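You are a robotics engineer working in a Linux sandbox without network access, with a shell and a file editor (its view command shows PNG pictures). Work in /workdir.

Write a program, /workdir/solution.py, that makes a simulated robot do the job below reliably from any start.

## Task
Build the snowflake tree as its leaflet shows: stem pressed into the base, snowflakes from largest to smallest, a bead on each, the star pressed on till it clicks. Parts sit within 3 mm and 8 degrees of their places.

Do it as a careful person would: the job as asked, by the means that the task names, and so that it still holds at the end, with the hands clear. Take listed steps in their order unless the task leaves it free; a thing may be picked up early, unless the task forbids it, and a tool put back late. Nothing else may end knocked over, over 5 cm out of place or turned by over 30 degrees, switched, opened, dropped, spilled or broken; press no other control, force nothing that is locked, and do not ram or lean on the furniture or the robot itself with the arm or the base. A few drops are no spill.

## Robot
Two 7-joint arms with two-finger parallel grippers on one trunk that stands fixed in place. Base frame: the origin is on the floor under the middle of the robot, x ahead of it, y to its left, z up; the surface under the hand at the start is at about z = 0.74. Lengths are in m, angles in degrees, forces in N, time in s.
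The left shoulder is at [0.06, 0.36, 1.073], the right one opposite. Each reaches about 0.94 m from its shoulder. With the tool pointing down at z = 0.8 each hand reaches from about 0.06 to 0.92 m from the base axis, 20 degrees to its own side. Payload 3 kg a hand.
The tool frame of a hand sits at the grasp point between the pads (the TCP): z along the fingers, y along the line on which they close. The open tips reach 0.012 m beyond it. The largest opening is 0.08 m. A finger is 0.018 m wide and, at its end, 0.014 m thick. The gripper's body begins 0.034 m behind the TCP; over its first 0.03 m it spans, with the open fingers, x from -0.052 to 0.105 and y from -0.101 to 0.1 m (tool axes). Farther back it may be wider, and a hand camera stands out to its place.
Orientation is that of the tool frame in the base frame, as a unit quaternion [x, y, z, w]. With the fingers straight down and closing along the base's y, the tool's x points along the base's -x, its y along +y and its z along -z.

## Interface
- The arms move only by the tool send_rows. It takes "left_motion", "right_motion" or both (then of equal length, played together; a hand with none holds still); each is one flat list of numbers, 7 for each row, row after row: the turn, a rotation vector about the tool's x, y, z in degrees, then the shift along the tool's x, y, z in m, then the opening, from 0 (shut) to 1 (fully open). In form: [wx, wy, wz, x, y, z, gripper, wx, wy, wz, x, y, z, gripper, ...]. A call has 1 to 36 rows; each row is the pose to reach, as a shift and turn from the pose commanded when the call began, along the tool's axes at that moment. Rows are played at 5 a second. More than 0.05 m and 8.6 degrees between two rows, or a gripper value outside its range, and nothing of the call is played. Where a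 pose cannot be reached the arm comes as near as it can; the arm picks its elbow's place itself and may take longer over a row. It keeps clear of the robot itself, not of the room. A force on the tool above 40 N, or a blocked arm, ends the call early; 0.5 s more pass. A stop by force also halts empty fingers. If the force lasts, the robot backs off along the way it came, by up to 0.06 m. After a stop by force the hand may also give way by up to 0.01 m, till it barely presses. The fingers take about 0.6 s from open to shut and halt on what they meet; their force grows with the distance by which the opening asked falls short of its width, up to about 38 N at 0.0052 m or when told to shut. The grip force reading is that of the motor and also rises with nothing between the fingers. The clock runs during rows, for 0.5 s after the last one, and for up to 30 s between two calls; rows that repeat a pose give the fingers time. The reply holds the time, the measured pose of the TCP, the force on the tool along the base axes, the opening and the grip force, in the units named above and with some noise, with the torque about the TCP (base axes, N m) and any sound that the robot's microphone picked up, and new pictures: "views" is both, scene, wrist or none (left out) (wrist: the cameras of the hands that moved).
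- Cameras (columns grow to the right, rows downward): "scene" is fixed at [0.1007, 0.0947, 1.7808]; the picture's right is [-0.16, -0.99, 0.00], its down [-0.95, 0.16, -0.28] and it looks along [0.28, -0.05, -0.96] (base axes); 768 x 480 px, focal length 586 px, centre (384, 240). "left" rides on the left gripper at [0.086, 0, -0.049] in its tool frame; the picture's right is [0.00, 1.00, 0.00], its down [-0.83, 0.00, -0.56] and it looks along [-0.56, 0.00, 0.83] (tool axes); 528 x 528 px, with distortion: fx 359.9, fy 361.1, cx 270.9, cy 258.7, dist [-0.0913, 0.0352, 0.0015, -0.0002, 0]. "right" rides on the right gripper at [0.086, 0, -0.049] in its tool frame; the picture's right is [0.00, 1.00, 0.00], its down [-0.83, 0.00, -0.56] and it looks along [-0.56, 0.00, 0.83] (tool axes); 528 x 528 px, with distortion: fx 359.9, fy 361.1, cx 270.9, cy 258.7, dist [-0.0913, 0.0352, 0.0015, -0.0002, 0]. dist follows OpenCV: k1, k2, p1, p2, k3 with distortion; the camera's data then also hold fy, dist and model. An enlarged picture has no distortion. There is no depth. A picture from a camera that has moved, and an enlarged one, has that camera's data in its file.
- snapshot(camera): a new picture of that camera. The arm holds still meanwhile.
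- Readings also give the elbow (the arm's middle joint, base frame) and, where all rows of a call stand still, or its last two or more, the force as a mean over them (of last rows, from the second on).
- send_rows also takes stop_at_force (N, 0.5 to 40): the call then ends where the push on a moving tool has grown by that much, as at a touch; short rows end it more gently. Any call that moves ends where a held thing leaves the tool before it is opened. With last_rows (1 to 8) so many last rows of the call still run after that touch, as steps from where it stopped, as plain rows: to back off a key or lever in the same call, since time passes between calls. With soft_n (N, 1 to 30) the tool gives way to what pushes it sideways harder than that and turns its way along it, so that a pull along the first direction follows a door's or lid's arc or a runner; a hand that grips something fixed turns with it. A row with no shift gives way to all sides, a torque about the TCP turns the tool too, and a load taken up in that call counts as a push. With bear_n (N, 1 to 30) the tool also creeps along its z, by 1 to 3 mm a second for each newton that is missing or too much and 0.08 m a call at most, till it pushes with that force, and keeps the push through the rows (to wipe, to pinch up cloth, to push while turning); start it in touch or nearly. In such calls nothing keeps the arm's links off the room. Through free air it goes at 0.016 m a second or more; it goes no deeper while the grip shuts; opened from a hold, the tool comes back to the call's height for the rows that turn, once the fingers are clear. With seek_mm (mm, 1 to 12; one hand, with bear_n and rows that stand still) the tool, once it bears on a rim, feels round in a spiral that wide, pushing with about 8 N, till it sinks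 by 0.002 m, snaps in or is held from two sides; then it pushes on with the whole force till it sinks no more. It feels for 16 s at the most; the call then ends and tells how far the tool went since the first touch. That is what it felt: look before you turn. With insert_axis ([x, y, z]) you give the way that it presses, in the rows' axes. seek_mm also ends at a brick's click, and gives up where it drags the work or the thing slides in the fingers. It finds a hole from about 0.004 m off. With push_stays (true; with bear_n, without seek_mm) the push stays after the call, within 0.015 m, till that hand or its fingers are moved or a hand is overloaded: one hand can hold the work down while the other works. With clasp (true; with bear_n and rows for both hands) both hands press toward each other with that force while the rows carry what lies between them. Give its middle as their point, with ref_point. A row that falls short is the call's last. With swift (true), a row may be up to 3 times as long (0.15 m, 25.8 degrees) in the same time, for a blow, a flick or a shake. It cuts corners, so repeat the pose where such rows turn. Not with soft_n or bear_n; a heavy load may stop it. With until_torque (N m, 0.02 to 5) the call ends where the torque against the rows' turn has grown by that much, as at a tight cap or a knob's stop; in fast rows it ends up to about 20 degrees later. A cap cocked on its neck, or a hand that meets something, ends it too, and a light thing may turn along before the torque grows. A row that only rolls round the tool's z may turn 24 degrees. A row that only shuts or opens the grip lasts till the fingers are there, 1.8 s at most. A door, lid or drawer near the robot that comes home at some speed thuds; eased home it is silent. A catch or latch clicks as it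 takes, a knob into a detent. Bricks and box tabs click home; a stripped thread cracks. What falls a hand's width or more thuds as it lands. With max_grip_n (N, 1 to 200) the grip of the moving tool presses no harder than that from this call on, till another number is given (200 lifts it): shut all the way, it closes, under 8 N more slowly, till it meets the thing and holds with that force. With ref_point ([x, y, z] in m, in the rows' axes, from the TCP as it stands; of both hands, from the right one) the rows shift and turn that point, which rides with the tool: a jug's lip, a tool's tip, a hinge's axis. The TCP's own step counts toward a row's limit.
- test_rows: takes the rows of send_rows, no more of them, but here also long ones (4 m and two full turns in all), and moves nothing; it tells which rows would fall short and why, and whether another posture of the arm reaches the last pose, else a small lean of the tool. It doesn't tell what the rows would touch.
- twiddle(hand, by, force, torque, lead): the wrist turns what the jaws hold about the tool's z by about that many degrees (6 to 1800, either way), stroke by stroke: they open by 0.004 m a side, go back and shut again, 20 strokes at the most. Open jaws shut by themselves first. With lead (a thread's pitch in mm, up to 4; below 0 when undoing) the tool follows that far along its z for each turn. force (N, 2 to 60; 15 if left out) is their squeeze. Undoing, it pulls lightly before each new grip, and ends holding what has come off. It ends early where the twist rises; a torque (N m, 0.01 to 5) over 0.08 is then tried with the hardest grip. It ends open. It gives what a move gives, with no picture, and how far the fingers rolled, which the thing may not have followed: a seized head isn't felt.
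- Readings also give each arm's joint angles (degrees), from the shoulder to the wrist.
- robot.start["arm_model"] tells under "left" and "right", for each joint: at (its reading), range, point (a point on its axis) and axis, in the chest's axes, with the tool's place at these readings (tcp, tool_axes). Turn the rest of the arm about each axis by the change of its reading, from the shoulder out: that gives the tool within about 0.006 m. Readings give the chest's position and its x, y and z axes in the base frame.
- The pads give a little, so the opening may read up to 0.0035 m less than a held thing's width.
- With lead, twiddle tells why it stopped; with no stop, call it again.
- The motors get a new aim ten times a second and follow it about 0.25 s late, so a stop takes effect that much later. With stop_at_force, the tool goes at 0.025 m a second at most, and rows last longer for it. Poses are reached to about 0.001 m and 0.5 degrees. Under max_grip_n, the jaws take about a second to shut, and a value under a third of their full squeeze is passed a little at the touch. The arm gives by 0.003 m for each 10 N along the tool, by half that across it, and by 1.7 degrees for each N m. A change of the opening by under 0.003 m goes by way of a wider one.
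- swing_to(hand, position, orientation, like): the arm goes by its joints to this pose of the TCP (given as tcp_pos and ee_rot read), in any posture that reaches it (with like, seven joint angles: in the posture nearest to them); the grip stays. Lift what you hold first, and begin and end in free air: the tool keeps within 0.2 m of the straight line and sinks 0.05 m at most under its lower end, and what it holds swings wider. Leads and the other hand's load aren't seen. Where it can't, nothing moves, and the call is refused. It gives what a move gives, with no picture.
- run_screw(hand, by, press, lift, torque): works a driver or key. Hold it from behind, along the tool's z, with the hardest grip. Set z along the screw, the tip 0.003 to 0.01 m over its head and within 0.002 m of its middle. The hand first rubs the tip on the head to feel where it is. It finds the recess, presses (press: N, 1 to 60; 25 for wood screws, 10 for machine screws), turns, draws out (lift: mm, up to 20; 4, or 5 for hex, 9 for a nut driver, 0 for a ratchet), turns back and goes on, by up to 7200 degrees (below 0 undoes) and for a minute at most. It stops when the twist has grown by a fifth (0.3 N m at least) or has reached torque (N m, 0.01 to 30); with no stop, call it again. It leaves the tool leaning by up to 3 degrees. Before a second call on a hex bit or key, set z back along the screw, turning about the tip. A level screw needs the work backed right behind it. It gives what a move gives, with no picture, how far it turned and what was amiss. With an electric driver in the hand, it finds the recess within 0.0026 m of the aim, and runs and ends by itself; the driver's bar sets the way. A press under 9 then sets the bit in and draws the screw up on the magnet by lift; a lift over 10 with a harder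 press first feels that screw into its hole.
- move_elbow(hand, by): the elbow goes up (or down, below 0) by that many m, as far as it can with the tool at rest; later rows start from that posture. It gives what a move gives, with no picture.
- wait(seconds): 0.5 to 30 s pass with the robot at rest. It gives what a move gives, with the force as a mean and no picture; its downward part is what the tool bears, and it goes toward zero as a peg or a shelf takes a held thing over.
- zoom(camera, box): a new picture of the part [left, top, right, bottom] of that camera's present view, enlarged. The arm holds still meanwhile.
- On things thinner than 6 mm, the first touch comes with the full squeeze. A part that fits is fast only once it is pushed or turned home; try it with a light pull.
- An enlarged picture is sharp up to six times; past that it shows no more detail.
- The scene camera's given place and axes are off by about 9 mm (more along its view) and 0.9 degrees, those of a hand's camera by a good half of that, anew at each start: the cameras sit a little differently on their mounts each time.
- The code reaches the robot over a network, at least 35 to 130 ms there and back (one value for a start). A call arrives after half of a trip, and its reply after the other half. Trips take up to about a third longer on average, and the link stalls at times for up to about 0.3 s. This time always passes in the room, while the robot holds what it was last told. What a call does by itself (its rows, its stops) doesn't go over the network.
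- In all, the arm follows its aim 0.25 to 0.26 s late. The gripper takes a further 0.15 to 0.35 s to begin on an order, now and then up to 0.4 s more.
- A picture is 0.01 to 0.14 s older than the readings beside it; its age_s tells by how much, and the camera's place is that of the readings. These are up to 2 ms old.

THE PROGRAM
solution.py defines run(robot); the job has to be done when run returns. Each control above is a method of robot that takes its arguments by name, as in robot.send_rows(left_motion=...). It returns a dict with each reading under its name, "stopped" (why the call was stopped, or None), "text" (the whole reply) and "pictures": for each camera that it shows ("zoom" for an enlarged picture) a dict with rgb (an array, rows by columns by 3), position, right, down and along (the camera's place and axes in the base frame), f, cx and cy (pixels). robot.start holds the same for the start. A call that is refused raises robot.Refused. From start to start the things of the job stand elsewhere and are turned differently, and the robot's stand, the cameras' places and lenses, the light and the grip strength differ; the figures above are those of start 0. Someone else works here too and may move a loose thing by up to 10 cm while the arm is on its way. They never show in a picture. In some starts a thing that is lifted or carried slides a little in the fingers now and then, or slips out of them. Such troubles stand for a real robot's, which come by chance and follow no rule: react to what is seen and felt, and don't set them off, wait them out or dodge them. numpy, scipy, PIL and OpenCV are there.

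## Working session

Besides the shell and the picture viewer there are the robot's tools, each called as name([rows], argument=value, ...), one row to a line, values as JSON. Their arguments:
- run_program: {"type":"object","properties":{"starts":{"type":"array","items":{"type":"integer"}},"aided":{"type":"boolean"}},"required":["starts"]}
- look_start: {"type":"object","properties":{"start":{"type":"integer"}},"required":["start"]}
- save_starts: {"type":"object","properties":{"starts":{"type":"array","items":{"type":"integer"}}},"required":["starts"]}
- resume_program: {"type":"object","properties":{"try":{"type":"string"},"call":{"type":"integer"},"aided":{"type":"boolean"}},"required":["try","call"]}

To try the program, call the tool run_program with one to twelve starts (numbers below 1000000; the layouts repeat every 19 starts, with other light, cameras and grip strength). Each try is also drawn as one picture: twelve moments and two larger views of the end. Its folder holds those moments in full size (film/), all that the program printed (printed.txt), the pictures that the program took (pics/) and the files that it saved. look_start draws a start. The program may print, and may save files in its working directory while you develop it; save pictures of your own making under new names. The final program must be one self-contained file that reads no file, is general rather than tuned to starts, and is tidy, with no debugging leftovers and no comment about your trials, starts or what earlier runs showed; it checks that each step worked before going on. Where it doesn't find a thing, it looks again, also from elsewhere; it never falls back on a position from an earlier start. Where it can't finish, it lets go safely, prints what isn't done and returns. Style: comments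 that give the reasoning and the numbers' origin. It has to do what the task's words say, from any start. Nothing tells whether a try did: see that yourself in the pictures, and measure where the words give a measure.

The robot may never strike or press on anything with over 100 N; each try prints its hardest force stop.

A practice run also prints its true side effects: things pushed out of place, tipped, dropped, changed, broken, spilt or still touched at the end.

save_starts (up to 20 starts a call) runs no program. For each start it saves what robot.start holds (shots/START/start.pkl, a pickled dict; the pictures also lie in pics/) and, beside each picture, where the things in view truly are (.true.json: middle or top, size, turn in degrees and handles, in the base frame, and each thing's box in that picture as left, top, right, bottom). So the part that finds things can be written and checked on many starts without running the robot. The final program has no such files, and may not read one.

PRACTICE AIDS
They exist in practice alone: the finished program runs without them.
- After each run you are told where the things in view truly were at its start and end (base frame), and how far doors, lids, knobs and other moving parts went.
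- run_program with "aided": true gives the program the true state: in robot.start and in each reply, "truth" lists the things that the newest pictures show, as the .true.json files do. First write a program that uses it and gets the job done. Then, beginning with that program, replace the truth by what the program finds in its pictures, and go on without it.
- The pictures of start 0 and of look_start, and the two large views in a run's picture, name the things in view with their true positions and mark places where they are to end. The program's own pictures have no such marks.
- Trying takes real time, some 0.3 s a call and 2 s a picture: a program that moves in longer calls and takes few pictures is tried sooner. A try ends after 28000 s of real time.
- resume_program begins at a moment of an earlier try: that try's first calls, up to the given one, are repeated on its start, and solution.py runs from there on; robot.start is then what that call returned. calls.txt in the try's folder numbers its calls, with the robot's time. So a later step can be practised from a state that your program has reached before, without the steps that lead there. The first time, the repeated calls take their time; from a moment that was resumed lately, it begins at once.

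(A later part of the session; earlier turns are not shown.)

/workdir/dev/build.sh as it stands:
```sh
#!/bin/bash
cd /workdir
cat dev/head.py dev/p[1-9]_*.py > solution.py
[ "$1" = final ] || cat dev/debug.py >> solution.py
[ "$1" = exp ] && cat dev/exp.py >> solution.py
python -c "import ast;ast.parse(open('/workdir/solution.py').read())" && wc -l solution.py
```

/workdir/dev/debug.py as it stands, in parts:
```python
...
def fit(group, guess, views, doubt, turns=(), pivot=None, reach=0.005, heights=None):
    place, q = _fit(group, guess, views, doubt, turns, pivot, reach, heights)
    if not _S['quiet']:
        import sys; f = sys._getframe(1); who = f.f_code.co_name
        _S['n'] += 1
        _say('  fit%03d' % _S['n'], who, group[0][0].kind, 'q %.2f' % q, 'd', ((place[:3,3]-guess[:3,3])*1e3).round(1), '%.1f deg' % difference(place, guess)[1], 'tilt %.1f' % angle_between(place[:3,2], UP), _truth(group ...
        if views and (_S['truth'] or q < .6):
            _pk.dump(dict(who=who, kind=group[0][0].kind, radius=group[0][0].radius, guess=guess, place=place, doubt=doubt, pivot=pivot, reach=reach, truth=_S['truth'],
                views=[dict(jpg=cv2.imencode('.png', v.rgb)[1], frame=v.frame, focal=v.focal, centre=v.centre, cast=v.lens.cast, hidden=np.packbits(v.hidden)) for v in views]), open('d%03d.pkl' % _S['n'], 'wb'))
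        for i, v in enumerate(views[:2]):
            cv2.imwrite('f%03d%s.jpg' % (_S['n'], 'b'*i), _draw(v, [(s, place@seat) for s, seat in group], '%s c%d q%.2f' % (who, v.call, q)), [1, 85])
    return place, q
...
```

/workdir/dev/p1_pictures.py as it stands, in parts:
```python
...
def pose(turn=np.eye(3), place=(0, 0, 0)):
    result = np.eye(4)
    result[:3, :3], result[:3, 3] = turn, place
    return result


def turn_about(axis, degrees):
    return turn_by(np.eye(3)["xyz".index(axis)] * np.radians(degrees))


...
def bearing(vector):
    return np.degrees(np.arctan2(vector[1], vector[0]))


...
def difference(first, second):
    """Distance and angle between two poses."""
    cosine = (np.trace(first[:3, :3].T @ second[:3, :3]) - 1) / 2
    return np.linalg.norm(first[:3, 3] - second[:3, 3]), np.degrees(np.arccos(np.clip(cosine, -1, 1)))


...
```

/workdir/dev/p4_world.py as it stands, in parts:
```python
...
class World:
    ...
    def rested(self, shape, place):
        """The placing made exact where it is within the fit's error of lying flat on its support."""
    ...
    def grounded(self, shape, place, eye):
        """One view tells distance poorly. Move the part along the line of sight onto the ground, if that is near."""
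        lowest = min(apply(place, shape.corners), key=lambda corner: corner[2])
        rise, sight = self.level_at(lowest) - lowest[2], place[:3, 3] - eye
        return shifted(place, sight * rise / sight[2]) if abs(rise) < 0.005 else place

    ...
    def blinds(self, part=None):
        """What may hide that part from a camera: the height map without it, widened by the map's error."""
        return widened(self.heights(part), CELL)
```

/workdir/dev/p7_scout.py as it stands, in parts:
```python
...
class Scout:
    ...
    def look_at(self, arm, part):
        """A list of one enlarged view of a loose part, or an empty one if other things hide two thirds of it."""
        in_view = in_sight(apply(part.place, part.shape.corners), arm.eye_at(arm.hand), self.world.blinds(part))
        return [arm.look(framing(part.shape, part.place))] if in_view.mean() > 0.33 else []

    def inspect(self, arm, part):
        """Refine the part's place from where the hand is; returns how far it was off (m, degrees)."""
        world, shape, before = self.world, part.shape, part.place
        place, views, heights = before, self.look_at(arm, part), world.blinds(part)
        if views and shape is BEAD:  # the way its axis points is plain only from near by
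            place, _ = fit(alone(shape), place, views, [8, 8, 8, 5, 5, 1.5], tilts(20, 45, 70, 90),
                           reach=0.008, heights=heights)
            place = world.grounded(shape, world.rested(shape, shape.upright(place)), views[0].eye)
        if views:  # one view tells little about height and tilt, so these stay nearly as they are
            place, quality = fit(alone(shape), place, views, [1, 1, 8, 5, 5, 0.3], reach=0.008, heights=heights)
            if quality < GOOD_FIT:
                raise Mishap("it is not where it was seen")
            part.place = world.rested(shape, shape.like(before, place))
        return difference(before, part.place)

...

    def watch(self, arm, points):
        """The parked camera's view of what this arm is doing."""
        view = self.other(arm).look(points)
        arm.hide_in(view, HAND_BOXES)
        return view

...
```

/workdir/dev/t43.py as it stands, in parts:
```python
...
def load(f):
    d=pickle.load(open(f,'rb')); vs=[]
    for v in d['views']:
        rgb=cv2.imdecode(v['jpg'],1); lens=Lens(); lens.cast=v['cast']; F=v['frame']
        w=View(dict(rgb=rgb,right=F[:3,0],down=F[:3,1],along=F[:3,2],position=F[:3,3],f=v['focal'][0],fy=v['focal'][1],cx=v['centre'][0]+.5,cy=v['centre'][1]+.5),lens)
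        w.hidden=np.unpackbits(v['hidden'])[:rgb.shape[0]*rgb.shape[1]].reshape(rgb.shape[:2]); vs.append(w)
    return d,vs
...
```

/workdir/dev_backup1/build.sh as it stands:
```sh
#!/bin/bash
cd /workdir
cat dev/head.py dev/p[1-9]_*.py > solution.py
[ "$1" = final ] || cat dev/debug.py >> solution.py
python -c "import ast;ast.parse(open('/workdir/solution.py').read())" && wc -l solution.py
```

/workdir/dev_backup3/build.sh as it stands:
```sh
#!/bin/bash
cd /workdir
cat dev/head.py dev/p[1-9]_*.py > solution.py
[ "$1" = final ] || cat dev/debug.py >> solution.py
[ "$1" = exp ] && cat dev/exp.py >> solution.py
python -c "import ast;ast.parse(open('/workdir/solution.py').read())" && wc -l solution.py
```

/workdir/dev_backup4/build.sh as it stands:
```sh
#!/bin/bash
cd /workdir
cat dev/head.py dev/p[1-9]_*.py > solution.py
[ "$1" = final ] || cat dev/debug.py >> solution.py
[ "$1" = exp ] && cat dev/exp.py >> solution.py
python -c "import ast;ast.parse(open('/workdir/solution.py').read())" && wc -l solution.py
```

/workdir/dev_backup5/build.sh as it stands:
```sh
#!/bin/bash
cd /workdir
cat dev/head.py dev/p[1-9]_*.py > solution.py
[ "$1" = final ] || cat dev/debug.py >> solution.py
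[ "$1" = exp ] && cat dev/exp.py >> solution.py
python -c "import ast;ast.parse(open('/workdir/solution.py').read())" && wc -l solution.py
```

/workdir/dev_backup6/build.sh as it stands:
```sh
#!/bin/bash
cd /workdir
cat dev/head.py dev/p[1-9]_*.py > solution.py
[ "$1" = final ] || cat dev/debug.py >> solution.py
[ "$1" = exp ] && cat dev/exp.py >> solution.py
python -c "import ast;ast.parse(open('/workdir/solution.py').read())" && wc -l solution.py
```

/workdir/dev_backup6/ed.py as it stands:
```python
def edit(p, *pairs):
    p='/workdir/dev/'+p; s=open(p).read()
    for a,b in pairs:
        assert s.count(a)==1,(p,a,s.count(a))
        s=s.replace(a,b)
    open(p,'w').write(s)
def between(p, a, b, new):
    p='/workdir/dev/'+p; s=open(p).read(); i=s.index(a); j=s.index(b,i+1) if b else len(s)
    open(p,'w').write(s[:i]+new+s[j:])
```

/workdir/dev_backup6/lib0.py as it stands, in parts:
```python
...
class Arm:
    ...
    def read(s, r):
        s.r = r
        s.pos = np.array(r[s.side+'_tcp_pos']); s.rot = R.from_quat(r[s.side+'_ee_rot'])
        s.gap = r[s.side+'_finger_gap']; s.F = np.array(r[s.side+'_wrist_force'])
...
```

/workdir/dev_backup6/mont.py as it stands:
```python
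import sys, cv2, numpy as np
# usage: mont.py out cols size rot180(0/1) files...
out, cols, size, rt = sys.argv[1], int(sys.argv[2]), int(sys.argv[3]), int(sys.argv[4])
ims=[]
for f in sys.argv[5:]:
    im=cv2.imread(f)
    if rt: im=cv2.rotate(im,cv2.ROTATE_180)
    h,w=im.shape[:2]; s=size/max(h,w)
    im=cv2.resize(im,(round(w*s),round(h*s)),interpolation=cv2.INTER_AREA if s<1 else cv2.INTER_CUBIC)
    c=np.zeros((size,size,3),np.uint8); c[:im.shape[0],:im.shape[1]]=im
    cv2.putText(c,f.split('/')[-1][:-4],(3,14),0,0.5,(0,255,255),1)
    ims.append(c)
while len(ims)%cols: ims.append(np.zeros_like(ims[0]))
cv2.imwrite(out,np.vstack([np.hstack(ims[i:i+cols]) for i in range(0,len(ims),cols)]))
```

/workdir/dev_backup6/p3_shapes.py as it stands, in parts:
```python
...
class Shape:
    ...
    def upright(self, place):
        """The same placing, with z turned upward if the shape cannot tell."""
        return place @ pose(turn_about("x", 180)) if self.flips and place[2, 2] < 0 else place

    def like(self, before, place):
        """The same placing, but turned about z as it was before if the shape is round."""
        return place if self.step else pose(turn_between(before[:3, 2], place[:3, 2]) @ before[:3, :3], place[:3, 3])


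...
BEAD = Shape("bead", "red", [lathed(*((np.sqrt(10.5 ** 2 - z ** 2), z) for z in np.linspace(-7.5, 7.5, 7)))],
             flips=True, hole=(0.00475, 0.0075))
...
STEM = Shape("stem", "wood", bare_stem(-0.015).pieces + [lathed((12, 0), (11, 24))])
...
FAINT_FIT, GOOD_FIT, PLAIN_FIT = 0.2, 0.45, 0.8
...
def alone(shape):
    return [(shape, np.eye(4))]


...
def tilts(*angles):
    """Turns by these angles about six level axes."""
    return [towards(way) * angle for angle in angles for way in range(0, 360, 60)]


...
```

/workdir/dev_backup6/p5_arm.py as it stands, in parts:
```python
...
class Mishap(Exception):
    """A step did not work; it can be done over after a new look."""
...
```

run_program(starts=[23,36,70,41,45,54], aided=true)

```text
start 23: the program ran to its end; ended at 1794 s after 1009 calls; force stops 0; side effects: none; picture: runs/025_start23/film.png
truly, at the start (base frame, m): huge green snowflake middle [0.685, 0.3, 0.766], turned -90.0 degrees; red wooden bead middle [0.722, 0.043, 0.759], turned 55.0 degrees; large white snowflake middle [0.69, -0.255, 0.766], turned -67.0 degrees; red wooden bead middle [0.452, 0.142, 0.759], turned 161.0 degrees; large green snowflake middle [0.54, 0.29, 0.766], turned -44.0 degrees; red wooden bead middle [0.592, -0.079, 0.759], turned 82.0 degrees; medium white snowflake middle [0.55, -0.25, 0.766], turned -21.0 degrees; red wooden bead middle [0.514, -0.097, 0.759], turned 124.0 degrees; medium green snowflake middle [0.7, 0.165, 0.766], turned 2.0 degrees; red wooden bead middle [0.486, 0.102, 0.759], turned 135.0 degrees; small white snowflake middle [0.705, -0.125, 0.766], turned 25.0 degrees; red wooden bead middle [0.541, -0.051, 0.759], turned 28.0 degrees; small green snowflake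 middle [0.59, 0.17, 0.766], turned 48.0 degrees; red wooden bead middle [0.457, -0.083, 0.759], turned 140.0 degrees; tree stem middle [0.6, -0.13, 0.845], turned -90.0 degrees; gold star topper middle [0.485, -0.175, 0.783], turned -90.0 degrees
truly, at the end (base frame, m): huge green snowflake middle [0.642, 0.021, 0.8], turned -88.0 degrees; red wooden bead middle [0.641, 0.02, 0.828], turned 59.0 degrees; large white snowflake middle [0.641, 0.02, 0.819], turned -59.0 degrees; red wooden bead middle [0.642, 0.02, 0.922], turned 165.0 degrees; large green snowflake middle [0.641, 0.02, 0.838], turned -31.0 degrees; red wooden bead middle [0.641, 0.02, 0.847], turned 87.0 degrees; medium white snowflake middle [0.641, 0.021, 0.856], turned 125.0 degrees; red wooden bead middle [0.641, 0.021, 0.866], turned 134.0 degrees; medium green snowflake middle [0.641, 0.02, 0.875], turned -25.0 degrees; red wooden bead middle [0.641, 0.02, 0.885], turned 136.0 degrees; small white snowflake middle [0.641, 0.02, 0.894], turned 4.0 degrees; red wooden bead middle [0.641, 0.021, 0.809], turned 35.0 degrees; small green snowflake middle [0.641, 0.02, 0.913], turned 34.0 degrees; red wooden bead middle [0.641, 0.02, 0.903], turned 143.0 degrees; tree stem middle [0.641, 0.02, 0.852], turned 166.0 degrees; gold star topper middle [0.641, 0.02, 0.963], turned -90.0 degrees
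stem: it slipped out of the fingers
bead: it is not where it was seen
flake 3: it slipped out of the fingers
flake 3: it is not where it was seen
flake 4: it slipped out of the fingers
flake 5: it slipped out of the fingers
flake 5: the left hand did not get to where it was sent (its forearm has no room)
The tree is built.

start 36: the program ran to its end; ended at 1321 s after 766 calls; force stops 0; side effects: none; picture: runs/025_start36/film.png
truly, at the start (base frame, m): huge green snowflake middle [0.635, 0.3, 0.766], turned -90.0 degrees; red wooden bead middle [0.703, 0.1, 0.759], turned -111.0 degrees; large white snowflake middle [0.64, -0.255, 0.766], turned -67.0 degrees; red wooden bead middle [0.355, 0.228, 0.747], turned 2.0 degrees; large green snowflake middle [0.49, 0.29, 0.766], turned -44.0 degrees; red wooden bead middle [0.404, 0.063, 0.759], turned -86.0 degrees; medium white snowflake middle [0.5, -0.25, 0.766], turned -21.0 degrees; red wooden bead middle [0.373, -0.189, 0.747], turned -14.0 degrees; medium green snowflake middle [0.65, 0.165, 0.766], turned 2.0 degrees; red wooden bead middle [0.37, -0.105, 0.747], turned -90.0 degrees; small white snowflake middle [0.655, -0.125, 0.766], turned 25.0 degrees; red wooden bead middle [0.478, 0.119, 0.759], turned -96.0 degrees; small green snowflake middle [0.54, 0.17, 0.766], turned 48.0 degrees; red wooden bead middle [0.586, -0.124, 0.759], turned -85.0 degrees; tree stem middle [0.55, -0.13, 0.845], turned -90.0 degrees; gold star topper middle [0.435, -0.175, 0.783], turned -90.0 degrees
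truly, at the end (base frame, m): huge green snowflake middle [0.589, 0.021, 0.8], turned -92.0 degrees; red wooden bead middle [0.59, 0.021, 0.828], turned -108.0 degrees; large white snowflake middle [0.59, 0.021, 0.819], turned -61.0 degrees; red wooden bead middle [0.59, 0.02, 0.923], turned 2.0 degrees; large green snowflake middle [0.59, 0.02, 0.838], turned -31.0 degrees; red wooden bead middle [0.59, 0.021, 0.866], turned -89.0 degrees; medium white snowflake middle [0.59, 0.02, 0.856], turned -1.0 degrees; red wooden bead middle [0.59, 0.02, 0.904], turned -14.0 degrees; medium green snowflake middle [0.59, 0.021, 0.875], turned -31.0 degrees; red wooden bead middle [0.59, 0.021, 0.885], turned -95.0 degrees; small white snowflake middle [0.59, 0.021, 0.894], turned 0.0 degrees; red wooden bead middle [0.59, 0.021, 0.847], turned -101.0 degrees; small green snowflake middle [0.59, 0.02, 0.913], turned 27.0 degrees; red wooden bead middle [0.589, 0.02, 0.809], turned -150.0 degrees; tree stem middle [0.59, 0.02, 0.852], turned -88.0 degrees; gold star topper middle [0.59, 0.02, 0.963], turned -90.0 degrees
flake 5: it slipped out of the fingers
flake 6: it slipped out of the fingers
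bead: it slipped out of the fingers
The tree is built.

start 70: the program ran to its end; ended at 1266 s after 735 calls; force stops 0; side effects: none; picture: runs/025_start70/film.png
truly, at the start (base frame, m): huge green snowflake middle [0.635, 0.15, 0.766], turned -90.0 degrees; red wooden bead middle [0.398, 0.066, 0.759], turned -34.0 degrees; large white snowflake middle [0.64, -0.405, 0.766], turned -67.0 degrees; red wooden bead middle [0.391, 0.138, 0.759], turned 109.0 degrees; large green snowflake middle [0.49, 0.14, 0.766], turned -44.0 degrees; red wooden bead middle [0.35, -0.174, 0.747], turned 119.0 degrees; medium white snowflake middle [0.5, -0.4, 0.766], turned -21.0 degrees; red wooden bead middle [0.631, -0.049, 0.759], turned -66.0 degrees; medium green snowflake middle [0.65, 0.015, 0.766], turned 2.0 degrees; red wooden bead middle [0.43, -0.256, 0.759], turned 75.0 degrees; small white snowflake middle [0.655, -0.275, 0.766], turned 25.0 degrees; red wooden bead middle [0.586, -0.224, 0.759], turned 25.0 degrees; small green snowflake middle [0.54, 0.02, 0.766], turned 48.0 degrees; red wooden bead middle [0.361, -0.093, 0.747], turned -34.0 degrees; tree stem middle [0.55, -0.28, 0.845], turned -90.0 degrees; gold star topper middle [0.435, -0.325, 0.783], turned -90.0 degrees
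truly, at the end (base frame, m): huge green snowflake middle [0.59, -0.129, 0.8], turned -90.0 degrees; red wooden bead middle [0.59, -0.13, 0.904], turned -37.0 degrees; large white snowflake middle [0.59, -0.129, 0.819], turned -61.0 degrees; red wooden bead middle [0.59, -0.13, 0.923], turned 165.0 degrees; large green snowflake middle [0.59, -0.129, 0.838], turned -91.0 degrees; red wooden bead middle [0.59, -0.129, 0.885], turned 118.0 degrees; medium white snowflake middle [0.59, -0.129, 0.856], turned -2.0 degrees; red wooden bead middle [0.59, -0.129, 0.809], turned -67.0 degrees; medium green snowflake middle [0.59, -0.129, 0.875], turned 149.0 degrees; red wooden bead middle [0.59, -0.129, 0.847], turned 70.0 degrees; small white snowflake middle [0.59, -0.13, 0.894], turned -1.0 degrees; red wooden bead middle [0.59, -0.129, 0.828], turned 62.0 degrees; small green snowflake middle [0.59, -0.13, 0.913], turned 29.0 degrees; red wooden bead middle [0.59, -0.129, 0.866], turned -35.0 degrees; tree stem middle [0.59, -0.13, 0.852], turned -90.0 degrees; gold star topper middle [0.59, -0.13, 0.963], turned -90.0 degrees
truly, parts that move: red mailer right inner wall turns from 90 (shut) to 0 (open) degrees: 0 at the start, 0 to 0 on the way, 0 at the end; red mailer right front ear turns from 90 (shut) to 0 (open) degrees: -0 at the start, -0 to -0 on the way, -0 at the end
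flake 4: it slipped out of the fingers
bead: it slipped out of the fingers
star: it slipped out of the fingers
The tree is built.

start 41: the program ran to its end; ended at 364 s after 169 calls; force stops 0; side effects: none; picture: runs/025_start41/film.png
truly, at the start (base frame, m): huge green snowflake middle [0.785, 0.3, 0.766], turned -90.0 degrees; red wooden bead middle [0.576, 0.139, 0.759], turned 175.0 degrees; large white snowflake middle [0.79, -0.255, 0.766], turned -67.0 degrees; red wooden bead middle [0.582, -0.066, 0.759], turned 31.0 degrees; large green snowflake middle [0.64, 0.29, 0.766], turned -44.0 degrees; red wooden bead middle [0.611, 0.033, 0.759], turned 34.0 degrees; medium white snowflake middle [0.65, -0.25, 0.766], turned -21.0 degrees; red wooden bead middle [0.633, -0.116, 0.759], turned 102.0 degrees; medium green snowflake middle [0.8, 0.165, 0.766], turned 2.0 degrees; red wooden bead middle [0.515, -0.024, 0.747], turned 33.0 degrees; small white snowflake middle [0.805, -0.125, 0.766], turned 25.0 degrees; red wooden bead middle [0.524, 0.139, 0.747], turned -105.0 degrees; small green snowflake middle [0.69, 0.17, 0.766], turned 48.0 degrees; red wooden bead middle [0.543, -0.105, 0.759], turned -107.0 degrees; tree stem middle [0.7, -0.13, 0.845], turned -90.0 degrees; gold star topper middle [0.585, -0.175, 0.783], turned -90.0 degrees
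truly, at the end (base frame, m): huge green snowflake middle [0.785, 0.3, 0.766], turned -90.0 degrees; red wooden bead middle [0.576, 0.139, 0.759], turned 175.0 degrees; large white snowflake middle [0.79, -0.255, 0.766], turned -67.0 degrees; red wooden bead middle [0.582, -0.066, 0.759], turned 32.0 degrees; large green snowflake middle [0.64, 0.29, 0.766], turned -44.0 degrees; red wooden bead middle [0.611, 0.033, 0.759], turned 34.0 degrees; medium white snowflake middle [0.65, -0.25, 0.766], turned -21.0 degrees; red wooden bead middle [0.633, -0.116, 0.759], turned 102.0 degrees; medium green snowflake middle [0.795, 0.168, 0.768], turned 10.0 degrees; red wooden bead middle [0.515, -0.024, 0.747], turned 33.0 degrees; small white snowflake middle [0.805, -0.125, 0.766], turned 25.0 degrees; red wooden bead middle [0.524, 0.139, 0.747], turned -105.0 degrees; small green snowflake middle [0.69, 0.17, 0.766], turned 48.0 degrees; red wooden bead middle [0.543, -0.105, 0.759], turned -107.0 degrees; tree stem middle [0.752, 0.112, 0.774], turned 114.0 degrees; gold star topper middle [0.585, -0.175, 0.783], turned -90.0 degrees
stem: it slipped out of the fingers
Stopped, because stem would not go on. Not done: stem, flake 1, bead 1, flake 2, bead 2, flake 3, bead 3, flake 4, bead 4, flake 5, bead 5, flake 6, bead 6, flake 7, bead 7, star.

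start 45: the program ran to its end; ended at 1525 s after 854 calls; force stops 0; side effects: none; picture: runs/025_start45/film.png
truly, at the start (base frame, m): huge green snowflake middle [0.735, 0.25, 0.766], turned -90.0 degrees; red wooden bead middle [0.507, -0.017, 0.759], turned 75.0 degrees; large white snowflake middle [0.74, -0.305, 0.766], turned -67.0 degrees; red wooden bead middle [0.609, 0.058, 0.759], turned 158.0 degrees; large green snowflake middle [0.59, 0.24, 0.766], turned -44.0 degrees; red wooden bead middle [0.474, -0.215, 0.75], turned -155.0 degrees; medium white snowflake middle [0.6, -0.3, 0.766], turned -21.0 degrees; red wooden bead middle [0.853, 0.144, 0.747], turned -43.0 degrees; medium green snowflake middle [0.75, 0.115, 0.766], turned 2.0 degrees; red wooden bead middle [0.458, -0.275, 0.747], turned -103.0 degrees; small white snowflake middle [0.755, -0.175, 0.766], turned 25.0 degrees; red wooden bead middle [0.563, -0.048, 0.759], turned -107.0 degrees; small green snowflake middle [0.64, 0.12, 0.766], turned 48.0 degrees; red wooden bead middle [0.631, -0.425, 0.747], turned 79.0 degrees; tree stem middle [0.65, -0.18, 0.845], turned -90.0 degrees; gold star topper middle [0.535, -0.225, 0.783], turned -90.0 degrees
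truly, at the end (base frame, m): huge green snowflake middle [0.69, -0.03, 0.8], turned -91.0 degrees; red wooden bead middle [0.69, -0.03, 0.847], turned 72.0 degrees; large white snowflake middle [0.69, -0.03, 0.819], turned -60.0 degrees; red wooden bead middle [0.69, -0.03, 0.809], turned 155.0 degrees; large green snowflake middle [0.691, -0.03, 0.838], turned -30.0 degrees; red wooden bead middle [0.691, -0.03, 0.885], turned 129.0 degrees; medium white snowflake middle [0.691, -0.03, 0.856], turned 0.0 degrees; red wooden bead middle [0.69, -0.03, 0.866], turned -150.0 degrees; medium green snowflake middle [0.691, -0.03, 0.875], turned 30.0 degrees; red wooden bead middle [0.69, -0.029, 0.904], turned -97.0 degrees; small white snowflake middle [0.69, -0.03, 0.894], turned 0.0 degrees; red wooden bead middle [0.691, -0.029, 0.828], turned -105.0 degrees; small green snowflake middle [0.691, -0.03, 0.913], turned -29.0 degrees; red wooden bead middle [0.691, -0.03, 0.922], turned 74.0 degrees; tree stem middle [0.69, -0.03, 0.852], turned -82.0 degrees; gold star topper middle [0.69, -0.03, 0.963], turned -90.0 degrees
flake 4: it slipped out of the fingers
bead: it slipped out of the fingers
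bead: it slipped out of the fingers
flake 6: it slipped out of the fingers
bead: it slipped out of the fingers
star: it slipped out of the fingers
The tree is built.

start 54: the program ran to its end; ended at 1592 s after 917 calls; force stops 0; side effects: none; picture: runs/025_start54/film.png
truly, at the start (base frame, m): huge green snowflake middle [0.735, 0.2, 0.766], turned -90.0 degrees; red wooden bead middle [0.779, -0.055, 0.759], turned -172.0 degrees; large white snowflake middle [0.74, -0.355, 0.766], turned -67.0 degrees; red wooden bead middle [0.494, 0.063, 0.759], turned 12.0 degrees; large green snowflake middle [0.59, 0.19, 0.766], turned -44.0 degrees; red wooden bead middle [0.679, 0.296, 0.747], turned 110.0 degrees; medium white snowflake middle [0.6, -0.35, 0.766], turned -21.0 degrees; red wooden bead middle [0.558, 0.004, 0.759], turned 66.0 degrees; medium green snowflake middle [0.75, 0.065, 0.766], turned 2.0 degrees; red wooden bead middle [0.688, -0.205, 0.759], turned 111.0 degrees; small white snowflake middle [0.755, -0.225, 0.766], turned 25.0 degrees; red wooden bead middle [0.615, -0.041, 0.759], turned -84.0 degrees; small green snowflake middle [0.64, 0.07, 0.766], turned 48.0 degrees; red wooden bead middle [0.574, 0.06, 0.759], turned 52.0 degrees; tree stem middle [0.65, -0.23, 0.845], turned -90.0 degrees; gold star topper middle [0.535, -0.275, 0.783], turned -90.0 degrees
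truly, at the end (base frame, m): huge green snowflake middle [0.69, -0.078, 0.8], turned -90.0 degrees; red wooden bead middle [0.69, -0.079, 0.828], turned -163.0 degrees; large white snowflake middle [0.69, -0.078, 0.819], turned -60.0 degrees; red wooden bead middle [0.689, -0.079, 0.904], turned 10.0 degrees; large green snowflake middle [0.689, -0.078, 0.838], turned -90.0 degrees; red wooden bead middle [0.689, -0.078, 0.923], turned 31.0 degrees; medium white snowflake middle [0.69, -0.079, 0.856], turned 0.0 degrees; red wooden bead middle [0.689, -0.079, 0.866], turned 66.0 degrees; medium green snowflake middle [0.689, -0.079, 0.875], turned -91.0 degrees; red wooden bead middle [0.69, -0.078, 0.847], turned 20.0 degrees; small white snowflake middle [0.689, -0.079, 0.894], turned -1.0 degrees; red wooden bead middle [0.69, -0.078, 0.809], turned -81.0 degrees; small green snowflake middle [0.689, -0.079, 0.913], turned 30.0 degrees; red wooden bead middle [0.689, -0.079, 0.885], turned 54.0 degrees; tree stem middle [0.689, -0.078, 0.852], turned -95.0 degrees; gold star topper middle [0.689, -0.078, 0.963], turned -90.0 degrees
flake 1: it slipped out of the fingers
flake 5: it lies in the fingers so that it cannot be seated
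flake 1: it is not where it was seen
flake 7: it is not where it was seen
flake 5: it slipped out of the fingers
The tree is built.
```

```bash
cd /workdir; ls runs/025_start41/*.pkl runs/025_*/none*; grep -v "stops so far\|hardest press\|move_elbow\|travel" runs/025_start41/log.txt | sed -n 24,60p | cut -c1-180; ls runs/025_start41/pics | tail -3
```

```text
runs/025_start23/none315.pkl
runs/025_start41/d001.pkl
runs/025_start41/d002.pkl
runs/025_start41/d003.pkl
runs/025_start41/d004.pkl
runs/025_start41/d005.pkl
runs/025_start41/d006.pkl
runs/025_start41/d007.pkl
runs/025_start41/d008.pkl
runs/025_start41/d009.pkl
runs/025_start41/d010.pkl
runs/025_start41/d011.pkl
runs/025_start41/d012.pkl
runs/025_start41/d013.pkl
runs/025_start41/d014.pkl
runs/025_start41/d015.pkl
[67 128s] pick ['stem']
[71 135s]   fit003 inspect stem q 0.84 d [-0.4 -0.8 -0. ] 1.2 deg tilt 0.3 ERR [-0.  -0.1 -0.1] yaw -0.0 truetilt 0
[75 142s]   fit004 is_still_there stem q 0.86 d [ 0.   0.1 -0. ] 0.8 deg tilt 0.8 ERR [ 1.1  1.  -0.1] yaw 0.0 truetilt 0
[77 146s] press_home ['stem']
[79 150s] FAULT drop at [0.7378 0.0235 0.964 ]
[82 155s] MISHAP in bring it slipped out of the fingers
[82 155s] MISHAP in press_home it slipped out of the fingers
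[84 158s] look_round ['stem']
[95 187s]     swing_to
[107 203s]   fit005 check_seat stem q 0.00 d [0. 0. 0.] 0.0 deg tilt 0.0 ERR [-11.8 -91.1  76.9] yaw 0.0 truetilt 102
[107 203s]   check_seat False cpu 0.3
[107 203s]   found stem [0.7364 0.038  0.7849] tilt 101 ERR [ 0.6  0.4 -3.5] yaw -0.0 truetilt 102
[107 203s] sweep ['stem']
[108 203s]   choose stem left [0.75  0.101 0.776] head 78 tilt 12 cost 11.5 fall 0.000 cpu 4.6
[108 203s] pick ['stem']
[112 223s]   fit006 inspect stem q 0.84 d [-2.3 -8.3  0.1] 0.3 deg tilt 100.6 ERR [-2.  -7.8 -3.3] yaw 0.0 truetilt 102
[113 223s]   choose stem left [0.753 0.117 0.771] head 78 tilt 8 cost 10.5 fall 0.000 cpu 4.1
[113 223s] pick ['stem']
[118 232s]   fit007 inspect stem q 0.79 d [0.3 1.7 0.1] 0.5 deg tilt 100.1 ERR [-1.5 -6.1 -2.6] yaw 0.0 truetilt 102
[122 239s]   fit008 is_still_there stem q 0.76 d [ 2.1  6.2 -0. ] 1.2 deg tilt 98.9 ERR [ 0.8  0.4 -0.9] yaw -0.0 truetilt 102
[124 241s]   choose stem left [0.754 0.12  0.772] head -102 tilt 40 cost 11.1 fall 0.000 cpu 5.2
[124 241s] pick ['stem']
[129 257s]   fit009 inspect stem q 0.93 d [ 2.2  6.  -0. ] 0.4 deg tilt 99.9 ERR [ 0.2  0.  -2.3] yaw -0.0 truetilt 102
[130 257s]   choose stem left [0.75  0.101 0.777] head 78 tilt 12 cost 11.5 fall 0.000 cpu 5.3
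[130 257s] pick ['stem']
[135 274s]   fit010 inspect stem q 0.81 d [-2.  -6.3  0.1] 0.3 deg tilt 99.8 ERR [-1.4 -6.3 -2.1] yaw 0.0 truetilt 102
[136 274s]   choose stem left [0.754 0.12  0.772] head -102 tilt 40 cost 11.1 fall 0.000 cpu 4.1
[136 274s] pick ['stem']
[142 290s]   fit011 inspect stem q 0.95 d [ 1.8  6.2 -0. ] 0.3 deg tilt 99.7 ERR [ 0.2  0.  -1.9] yaw -0.0 truetilt 102
[143 290s]   choose stem left [0.75  0.101 0.777] head 78 tilt 12 cost 11.4 fall 0.000 cpu 5.2
[143 290s] pick ['stem']
[148 306s]   fit012 inspect stem q 0.88 d [-1.9 -6.7  0.1] 0.2 deg tilt 99.5 ERR [-1.5 -6.7 -1.7] yaw 0.0 truetilt 102
[149 306s]   choose stem left [0.753 0.119 0.773] head -102 tilt 40 cost 11.1 fall 0.000 cpu 4.2
[149 306s] pick ['stem']
[155 323s]   fit013 inspect stem q 0.95 d [ 2.5  7.  -0. ] 0.3 deg tilt 99.3 ERR [ 0.7  0.4 -1.4] yaw 0.0 truetilt 102
[156 323s]   choose stem left [0.75  0.101 0.777] head 78 tilt 17 cost 11.4 fall 0.000 cpu 5.7
[156 323s] pick ['stem']
192_left.png
198_left.json
198_left.png
```

```bash
cd /workdir; python - <<'E'
exec(open('dev/ed.py').read())
between('p7_scout.py','    def inspect(self, arm, part):','    def watch(self','''    def refit(self, part, place, views, turn, shift, reach):
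        """Fit a loose part to one view, which tells little about height and tilt, or a shift along a lying stem."""
        along = 0.4 if part.shape is STEM and place[2, 2] < 0.9 else shift
        pivot = pose(turn_about("z", bearing(place[:3, 2])), place[:3, 3])
        return fit(alone(part.shape), place, views, [1, 1, turn, along, shift, 0.3], (), pivot, reach,
                   self.world.blinds(part))

    def inspect(self, arm, part):
        """Refine the part's place from where the hand is; returns how far it was off (m, degrees)."""
        world, shape, before = self.world, part.shape, part.place
        place, views = before, self.look_at(arm, part)
        if views and shape is BEAD:  # the way its axis points is plain only from near by
            place, _ = fit(alone(shape), place, views, [8, 8, 8, 5, 5, 1.5], tilts(20, 45, 70, 90),
                           reach=0.008, heights=world.blinds(part))
            place = world.grounded(shape, world.rested(shape, shape.upright(place)), views[0].eye)
        if views:
            place, quality = self.refit(part, place, views, 8, 5, 0.008)
            if quality < GOOD_FIT:
                raise Mishap("it is not where it was seen")
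            part.place = world.rested(shape, shape.like(before, place))
        return difference(before, part.place)

    def is_still_there(self, arm, part):
        """A last look with the fingers round the part, where it is shaded and may be half hidden."""
        views = self.look_at(arm, part)
        place, quality = self.refit(part, part.place, views, 3, 2, 0.005)
        return not views or (quality > FAINT_FIT and difference(place, part.place)[0] < 0.0035)

''')
edit('debug.py',("f = sys._getframe(1); who = f.f_code.co_name","f = sys._getframe(1); who = f.f_code.co_name\n        if who == 'refit': who = f.f_back.f_code.co_name"))
E
cat > dev/t45.py <<'E'
exec(open('/workdir/dev/t43.py').read())
g=None
for n in range(6,16):
    d,vs=load('runs/025_start41/d%03d.pkl'%n); T=[t for t in d['truth'] if 'stem' in t['name']][0]
    g=d['guess'] if g is None else g
    p,q=fit(alone(STEM),g,vs,[1,1,8,.4,5,.3],(),pose(turn_about('z',bearing(g[:3,2])),g[:3,3]),.008)
    print(d['who'],'%.2f'%q,((p-g)[:3,3]*1e3).round(1),((p[:3,3]+p[:3,2]*.0775-T['centre'])*1e3).round(1)); g=p
E
python dev/t45.py; python dev/mont.py /tmp/m.png 3 400 0 runs/025_start41/f00{6,8,9}.jpg
```

```text
inspect 0.67 [-0.7  0.2  0. ] [-0.1  0.7 -2.7]
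inspect 0.63 [-0. -0.  0.] [-0.   0.8 -2.2]
is_still_there 0.79 [ 0.8 -0.2 -0. ] [ 0.8  0.8 -1. ]
inspect 0.93 [ 0.2 -0.4  0. ] [ 0.3  0.6 -0.7]
inspect 0.69 [-0.7  0.1  0. ] [0.3 0.7 0.1]
inspect 0.93 [ 0.6 -0.3 -0. ] [0.2 0.5 0.1]
inspect 0.74 [-0.7  0.1  0. ] [0.2 0.6 0.7]
inspect 0.97 [ 1.2 -0.1 -0.1] [0.6 0.6 0.6]
inspect 0.76 [-1.1  0.2  0. ] [0.5 0.7 1.5]
inspect 0.87 [ 0.8 -0.1 -0. ] [0.9 0.6 1.1]
```

View /tmp/m.png

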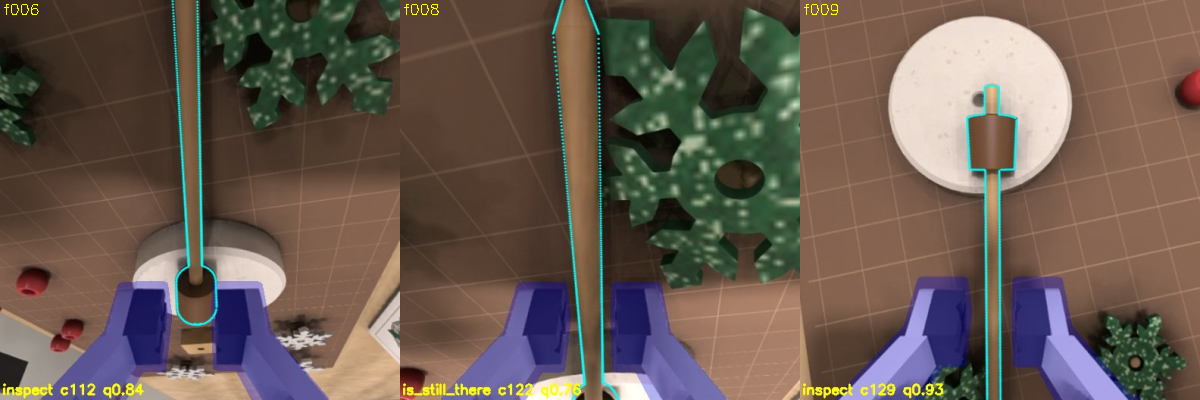

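```bash
cd /workdir; awk 'length>120' dev/p*.py; dev/build.sh
```

```text
2213 solution.py
```

run_program(starts=[106,112,115,117,120,123])

```text
start 106: the program ran to its end; ended at 982 s after 592 calls; force stops 0; side effects: none; picture: runs/026_start106/film.png
truly, at the start (base frame, m): huge green snowflake middle [0.685, 0.25, 0.766], turned -90.0 degrees; red wooden bead middle [0.554, -0.018, 0.759], turned 50.0 degrees; large white snowflake middle [0.69, -0.305, 0.766], turned -67.0 degrees; red wooden bead middle [0.443, -0.01, 0.759], turned -171.0 degrees; large green snowflake middle [0.54, 0.24, 0.766], turned -44.0 degrees; red wooden bead middle [0.744, -0.102, 0.759], turned -42.0 degrees; medium white snowflake middle [0.55, -0.3, 0.766], turned -21.0 degrees; red wooden bead middle [0.622, -0.141, 0.759], turned -54.0 degrees; medium green snowflake middle [0.7, 0.115, 0.766], turned 2.0 degrees; red wooden bead middle [0.73, -0.032, 0.759], turned 98.0 degrees; small white snowflake middle [0.705, -0.175, 0.766], turned 25.0 degrees; red wooden bead middle [0.439, -0.304, 0.759], turned 99.0 degrees; small green snowflake middle [0.59, 0.12, 0.766], turned 48.0 degrees; red wooden bead middle [0.592, -0.383, 0.759], turned 118.0 degrees; tree stem middle [0.6, -0.18, 0.845], turned -90.0 degrees; gold star topper middle [0.485, -0.225, 0.783], turned -90.0 degrees
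truly, at the end (base frame, m): huge green snowflake middle [0.641, -0.03, 0.8], turned -90.0 degrees; red wooden bead middle [0.641, -0.03, 0.809], turned 48.0 degrees; large white snowflake middle [0.641, -0.03, 0.819], turned -60.0 degrees; red wooden bead middle [0.64, -0.03, 0.885], turned -170.0 degrees; large green snowflake middle [0.641, -0.03, 0.838], turned -30.0 degrees; red wooden bead middle [0.64, -0.031, 0.847], turned -38.0 degrees; medium white snowflake middle [0.64, -0.03, 0.856], turned 0.0 degrees; red wooden bead middle [0.64, -0.03, 0.866], turned -64.0 degrees; medium green snowflake middle [0.64, -0.03, 0.875], turned 30.0 degrees; red wooden bead middle [0.64, -0.03, 0.828], turned 92.0 degrees; small white snowflake middle [0.639, -0.03, 0.894], turned 0.0 degrees; red wooden bead middle [0.64, -0.03, 0.903], turned 102.0 degrees; small green snowflake middle [0.64, -0.03, 0.913], turned 30.0 degrees; red wooden bead middle [0.64, -0.031, 0.922], turned 112.0 degrees; tree stem middle [0.64, -0.03, 0.852], turned -84.0 degrees; gold star topper middle [0.639, -0.031, 0.963], turned -90.0 degrees
truly, parts that move: red mailer right inner wall turns from 90 (shut) to 0 (open) degrees: 0 at the start, 0 to 0 on the way, 0 at the end; red mailer right front ear turns from 90 (shut) to 0 (open) degrees: -0 at the start, -0 to -0 on the way, -0 at the end
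bead: it is not where it was seen
The tree is built.

start 112: the program ran to its end; ended at 1006 s after 621 calls; force stops 0; side effects: none; picture: runs/026_start112/film.png
truly, at the start (base frame, m): huge green snowflake middle [0.635, 0.3, 0.766], turned -90.0 degrees; red wooden bead middle [0.703, 0.1, 0.759], turned -112.0 degrees; large white snowflake middle [0.64, -0.255, 0.766], turned -67.0 degrees; red wooden bead middle [0.355, 0.228, 0.747], turned 2.0 degrees; large green snowflake middle [0.49, 0.29, 0.766], turned -44.0 degrees; red wooden bead middle [0.404, 0.063, 0.759], turned -86.0 degrees; medium white snowflake middle [0.5, -0.25, 0.766], turned -21.0 degrees; red wooden bead middle [0.373, -0.189, 0.747], turned -14.0 degrees; medium green snowflake middle [0.65, 0.165, 0.766], turned 2.0 degrees; red wooden bead middle [0.37, -0.105, 0.747], turned -90.0 degrees; small white snowflake middle [0.655, -0.125, 0.766], turned 25.0 degrees; red wooden bead middle [0.478, 0.119, 0.759], turned -96.0 degrees; small green snowflake middle [0.54, 0.17, 0.766], turned 48.0 degrees; red wooden bead middle [0.586, -0.124, 0.759], turned -85.0 degrees; tree stem middle [0.55, -0.13, 0.845], turned -90.0 degrees; gold star topper middle [0.435, -0.175, 0.783], turned -90.0 degrees
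truly, at the end (base frame, m): huge green snowflake middle [0.592, 0.02, 0.8], turned -89.0 degrees; red wooden bead middle [0.591, 0.02, 0.828], turned -104.0 degrees; large white snowflake middle [0.592, 0.02, 0.819], turned 2.0 degrees; red wooden bead middle [0.592, 0.02, 0.922], turned 4.0 degrees; large green snowflake middle [0.591, 0.02, 0.838], turned -28.0 degrees; red wooden bead middle [0.591, 0.02, 0.866], turned -88.0 degrees; medium white snowflake middle [0.591, 0.02, 0.856], turned 0.0 degrees; red wooden bead middle [0.591, 0.02, 0.903], turned -13.0 degrees; medium green snowflake middle [0.591, 0.02, 0.875], turned 30.0 degrees; red wooden bead middle [0.591, 0.02, 0.885], turned -87.0 degrees; small white snowflake middle [0.592, 0.02, 0.894], turned 0.0 degrees; red wooden bead middle [0.592, 0.02, 0.847], turned -99.0 degrees; small green snowflake middle [0.591, 0.02, 0.913], turned 30.0 degrees; red wooden bead middle [0.591, 0.02, 0.809], turned -139.0 degrees; tree stem middle [0.592, 0.02, 0.851], turned -83.0 degrees; gold star topper middle [0.591, 0.02, 0.963], turned -90.0 degrees
The tree is built.

start 115: the program ran to its end; ended at 837 s after 518 calls; force stops 0; side effects: none; picture: runs/026_start115/film.png
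truly, at the start (base frame, m): huge green snowflake middle [0.735, 0.15, 0.766], turned -90.0 degrees; red wooden bead middle [0.608, -0.054, 0.759], turned 2.0 degrees; large white snowflake middle [0.74, -0.405, 0.766], turned -67.0 degrees; red wooden bead middle [0.851, -0.134, 0.747], turned 5.0 degrees; large green snowflake middle [0.59, 0.14, 0.766], turned -44.0 degrees; red wooden bead middle [0.461, -0.153, 0.747], turned 46.0 degrees; medium white snowflake middle [0.6, -0.4, 0.766], turned -21.0 degrees; red wooden bead middle [0.581, -0.204, 0.759], turned -37.0 degrees; medium green snowflake middle [0.75, 0.015, 0.766], turned 2.0 degrees; red wooden bead middle [0.521, 0.048, 0.759], turned -21.0 degrees; small white snowflake middle [0.755, -0.275, 0.766], turned 25.0 degrees; red wooden bead middle [0.639, -0.529, 0.747], turned 108.0 degrees; small green snowflake middle [0.64, 0.02, 0.766], turned 48.0 degrees; red wooden bead middle [0.502, -0.25, 0.759], turned -80.0 degrees; tree stem middle [0.65, -0.28, 0.845], turned -90.0 degrees; gold star topper middle [0.535, -0.325, 0.783], turned -90.0 degrees
truly, at the end (base frame, m): huge green snowflake middle [0.69, -0.13, 0.8], turned -88.0 degrees; red wooden bead middle [0.69, -0.13, 0.809], turned -4.0 degrees; large white snowflake middle [0.691, -0.13, 0.819], turned -60.0 degrees; red wooden bead middle [0.69, -0.13, 0.847], turned -7.0 degrees; large green snowflake middle [0.69, -0.129, 0.838], turned -30.0 degrees; red wooden bead middle [0.69, -0.129, 0.885], turned 44.0 degrees; medium white snowflake middle [0.69, -0.129, 0.856], turned 0.0 degrees; red wooden bead middle [0.69, -0.129, 0.828], turned -38.0 degrees; medium green snowflake middle [0.69, -0.13, 0.875], turned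 -90.0 degrees; red wooden bead middle [0.691, -0.129, 0.903], turned -19.0 degrees; small white snowflake middle [0.69, -0.129, 0.894], turned 59.0 degrees; red wooden bead middle [0.69, -0.129, 0.922], turned 105.0 degrees; small green snowflake middle [0.691, -0.13, 0.913], turned 31.0 degrees; red wooden bead middle [0.691, -0.129, 0.866], turned -85.0 degrees; tree stem middle [0.69, -0.129, 0.852], turned -93.0 degrees; gold star topper middle [0.69, -0.129, 0.963], turned -92.0 degrees
The tree is built.

start 117: the program ran to its end; ended at 875 s after 518 calls; force stops 0; side effects: none; picture: runs/026_start117/film.png
truly, at the start (base frame, m): huge green snowflake middle [0.785, 0.3, 0.766], turned -90.0 degrees; red wooden bead middle [0.576, 0.139, 0.759], turned 175.0 degrees; large white snowflake middle [0.79, -0.255, 0.766], turned -67.0 degrees; red wooden bead middle [0.582, -0.066, 0.759], turned 31.0 degrees; large green snowflake middle [0.64, 0.29, 0.766], turned -44.0 degrees; red wooden bead middle [0.611, 0.033, 0.759], turned 34.0 degrees; medium white snowflake middle [0.65, -0.25, 0.766], turned -21.0 degrees; red wooden bead middle [0.633, -0.116, 0.759], turned 102.0 degrees; medium green snowflake middle [0.8, 0.165, 0.766], turned 2.0 degrees; red wooden bead middle [0.515, -0.024, 0.747], turned 33.0 degrees; small white snowflake middle [0.805, -0.125, 0.766], turned 25.0 degrees; red wooden bead middle [0.524, 0.139, 0.747], turned -105.0 degrees; small green snowflake middle [0.69, 0.17, 0.766], turned 48.0 degrees; red wooden bead middle [0.543, -0.105, 0.759], turned -107.0 degrees; tree stem middle [0.7, -0.13, 0.845], turned -90.0 degrees; gold star topper middle [0.585, -0.175, 0.783], turned -90.0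 degrees
truly, at the end (base frame, m): huge green snowflake middle [0.74, 0.019, 0.8], turned -89.0 degrees; red wooden bead middle [0.739, 0.019, 0.866], turned 179.0 degrees; large white snowflake middle [0.74, 0.019, 0.819], turned -59.0 degrees; red wooden bead middle [0.74, 0.019, 0.847], turned 32.0 degrees; large green snowflake middle [0.739, 0.018, 0.838], turned -90.0 degrees; red wooden bead middle [0.739, 0.019, 0.809], turned -8.0 degrees; medium white snowflake middle [0.739, 0.019, 0.856], turned 0.0 degrees; red wooden bead middle [0.739, 0.02, 0.828], turned 108.0 degrees; medium green snowflake middle [0.739, 0.019, 0.875], turned -30.0 degrees; red wooden bead middle [0.739, 0.018, 0.885], turned 35.0 degrees; small white snowflake middle [0.739, 0.019, 0.894], turned 63.0 degrees; red wooden bead middle [0.739, 0.019, 0.922], turned -110.0 degrees; small green snowflake middle [0.739, 0.018, 0.913], turned -90.0 degrees; red wooden bead middle [0.739, 0.019, 0.903], turned -110.0 degrees; tree stem middle [0.739, 0.019, 0.852], turned -83.0 degrees; gold star topper middle [0.739, 0.018, 0.963], turned -90.0 degrees
The tree is built.

start 120: the program ran to its end; ended at 989 s after 583 calls; force stops 0; side effects: none; picture: runs/026_start120/film.png
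truly, at the start (base frame, m): huge green snowflake middle [0.735, 0.25, 0.766], turned -90.0 degrees; red wooden bead middle [0.839, 0.156, 0.75], turned -13.0 degrees; large white snowflake middle [0.74, -0.305, 0.766], turned -67.0 degrees; red wooden bead middle [0.499, 0.019, 0.759], turned -7.0 degrees; large green snowflake middle [0.59, 0.24, 0.766], turned -44.0 degrees; red wooden bead middle [0.829, 0.222, 0.747], turned 164.0 degrees; medium white snowflake middle [0.6, -0.3, 0.766], turned -21.0 degrees; red wooden bead middle [0.465, -0.135, 0.747], turned 69.0 degrees; medium green snowflake middle [0.75, 0.115, 0.766], turned 2.0 degrees; red wooden bead middle [0.648, -0.144, 0.759], turned 93.0 degrees; small white snowflake middle [0.755, -0.175, 0.766], turned 25.0 degrees; red wooden bead middle [0.611, 0.054, 0.759], turned 7.0 degrees; small green snowflake middle [0.64, 0.12, 0.766], turned 48.0 degrees; red wooden bead middle [0.679, 0.056, 0.759], turned 167.0 degrees; tree stem middle [0.65, -0.18, 0.845], turned -90.0 degrees; gold star topper middle [0.535, -0.225, 0.783], turned -90.0 degrees
truly, at the end (base frame, m): huge green snowflake middle [0.69, -0.029, 0.8], turned -90.0 degrees; red wooden bead middle [0.69, -0.03, 0.885], turned 4.0 degrees; large white snowflake middle [0.69, -0.03, 0.819], turned -60.0 degrees; red wooden bead middle [0.69, -0.03, 0.866], turned -13.0 degrees; large green snowflake middle [0.69, -0.03, 0.838], turned -30.0 degrees; red wooden bead middle [0.69, -0.03, 0.922], turned 162.0 degrees; medium white snowflake middle [0.69, -0.029, 0.856], turned 0.0 degrees; red wooden bead middle [0.69, -0.03, 0.903], turned 66.0 degrees; medium green snowflake middle [0.69, -0.03, 0.875], turned 30.0 degrees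; red wooden bead middle [0.69, -0.029, 0.847], turned 73.0 degrees; small white snowflake middle [0.69, -0.03, 0.894], turned 0.0 degrees; red wooden bead middle [0.69, -0.03, 0.828], turned 6.0 degrees; small green snowflake middle [0.69, -0.031, 0.913], turned 30.0 degrees; red wooden bead middle [0.69, -0.03, 0.809], turned 153.0 degrees; tree stem middle [0.69, -0.03, 0.851], turned -97.0 degrees; gold star topper middle [0.69, -0.03, 0.963], turned -91.0 degrees
truly, parts that move: red mailer right inner wall turns from 90 (shut) to 0 (open) degrees: 0 at the start, 0 to 0 on the way, 0 at the end; red mailer right front ear turns from 90 (shut) to 0 (open) degrees: -0 at the start, -0 to -0 on the way, -0 at the end
bead: the left hand did not get to where it was sent (it fell behind)
The tree is built.

start 123: the program ran to its end; ended at 1147 s after 686 calls; force stops 0; side effects: none; picture: runs/026_start123/film.png
truly, at the start (base frame, m): huge green snowflake middle [0.735, 0.2, 0.766], turned -90.0 degrees; red wooden bead middle [0.81, -0.001, 0.759], turned -40.0 degrees; large white snowflake middle [0.74, -0.355, 0.766], turned -67.0 degrees; red wooden bead middle [0.826, -0.139, 0.751], turned 108.0 degrees; large green snowflake middle [0.59, 0.19, 0.766], turned -44.0 degrees; red wooden bead middle [0.627, -0.269, 0.759], turned -148.0 degrees; medium white snowflake middle [0.6, -0.35, 0.766], turned -21.0 degrees; red wooden bead middle [0.451, -0.305, 0.747], turned -120.0 degrees; medium green snowflake middle [0.75, 0.065, 0.766], turned 2.0 degrees; red wooden bead middle [0.468, -0.254, 0.747], turned 161.0 degrees; small white snowflake middle [0.755, -0.225, 0.766], turned 25.0 degrees; red wooden bead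 middle [0.588, -0.033, 0.759], turned 131.0 degrees; small green snowflake middle [0.64, 0.07, 0.766], turned 48.0 degrees; red wooden bead middle [0.762, -0.157, 0.759], turned 79.0 degrees; tree stem middle [0.65, -0.23, 0.845], turned -90.0 degrees; gold star topper middle [0.535, -0.275, 0.783], turned -90.0 degrees
truly, at the end (base frame, m): huge green snowflake middle [0.69, -0.08, 0.8], turned -90.0 degrees; red wooden bead middle [0.69, -0.079, 0.847], turned -37.0 degrees; large white snowflake middle [0.69, -0.08, 0.819], turned -59.0 degrees; red wooden bead middle [0.69, -0.08, 0.866], turned 131.0 degrees; large green snowflake middle [0.69, -0.08, 0.838], turned -30.0 degrees; red wooden bead middle [0.69, -0.079, 0.885], turned -152.0 degrees; medium white snowflake middle [0.691, -0.08, 0.856], turned 0.0 degrees; red wooden bead middle [0.691, -0.08, 0.922], turned -114.0 degrees; medium green snowflake middle [0.69, -0.08, 0.875], turned -30.0 degrees; red wooden bead middle [0.691, -0.08, 0.903], turned 161.0 degrees; small white snowflake middle [0.691, -0.079, 0.894], turned 60.0 degrees; red wooden bead middle [0.691, -0.08, 0.828], turned 132.0 degrees; small green snowflake middle [0.69, -0.08, 0.913], turned 30.0 degrees; red wooden bead middle [0.69, -0.079, 0.809], turned 81.0 degrees; tree stem middle [0.69, -0.08, 0.852], turned -90.0 degrees; gold star topper middle [0.69, -0.08, 0.963], turned -90.0 degrees
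flake 2: it slipped out of the fingers
flake 2: it slipped out of the fingers
The tree is built.
```

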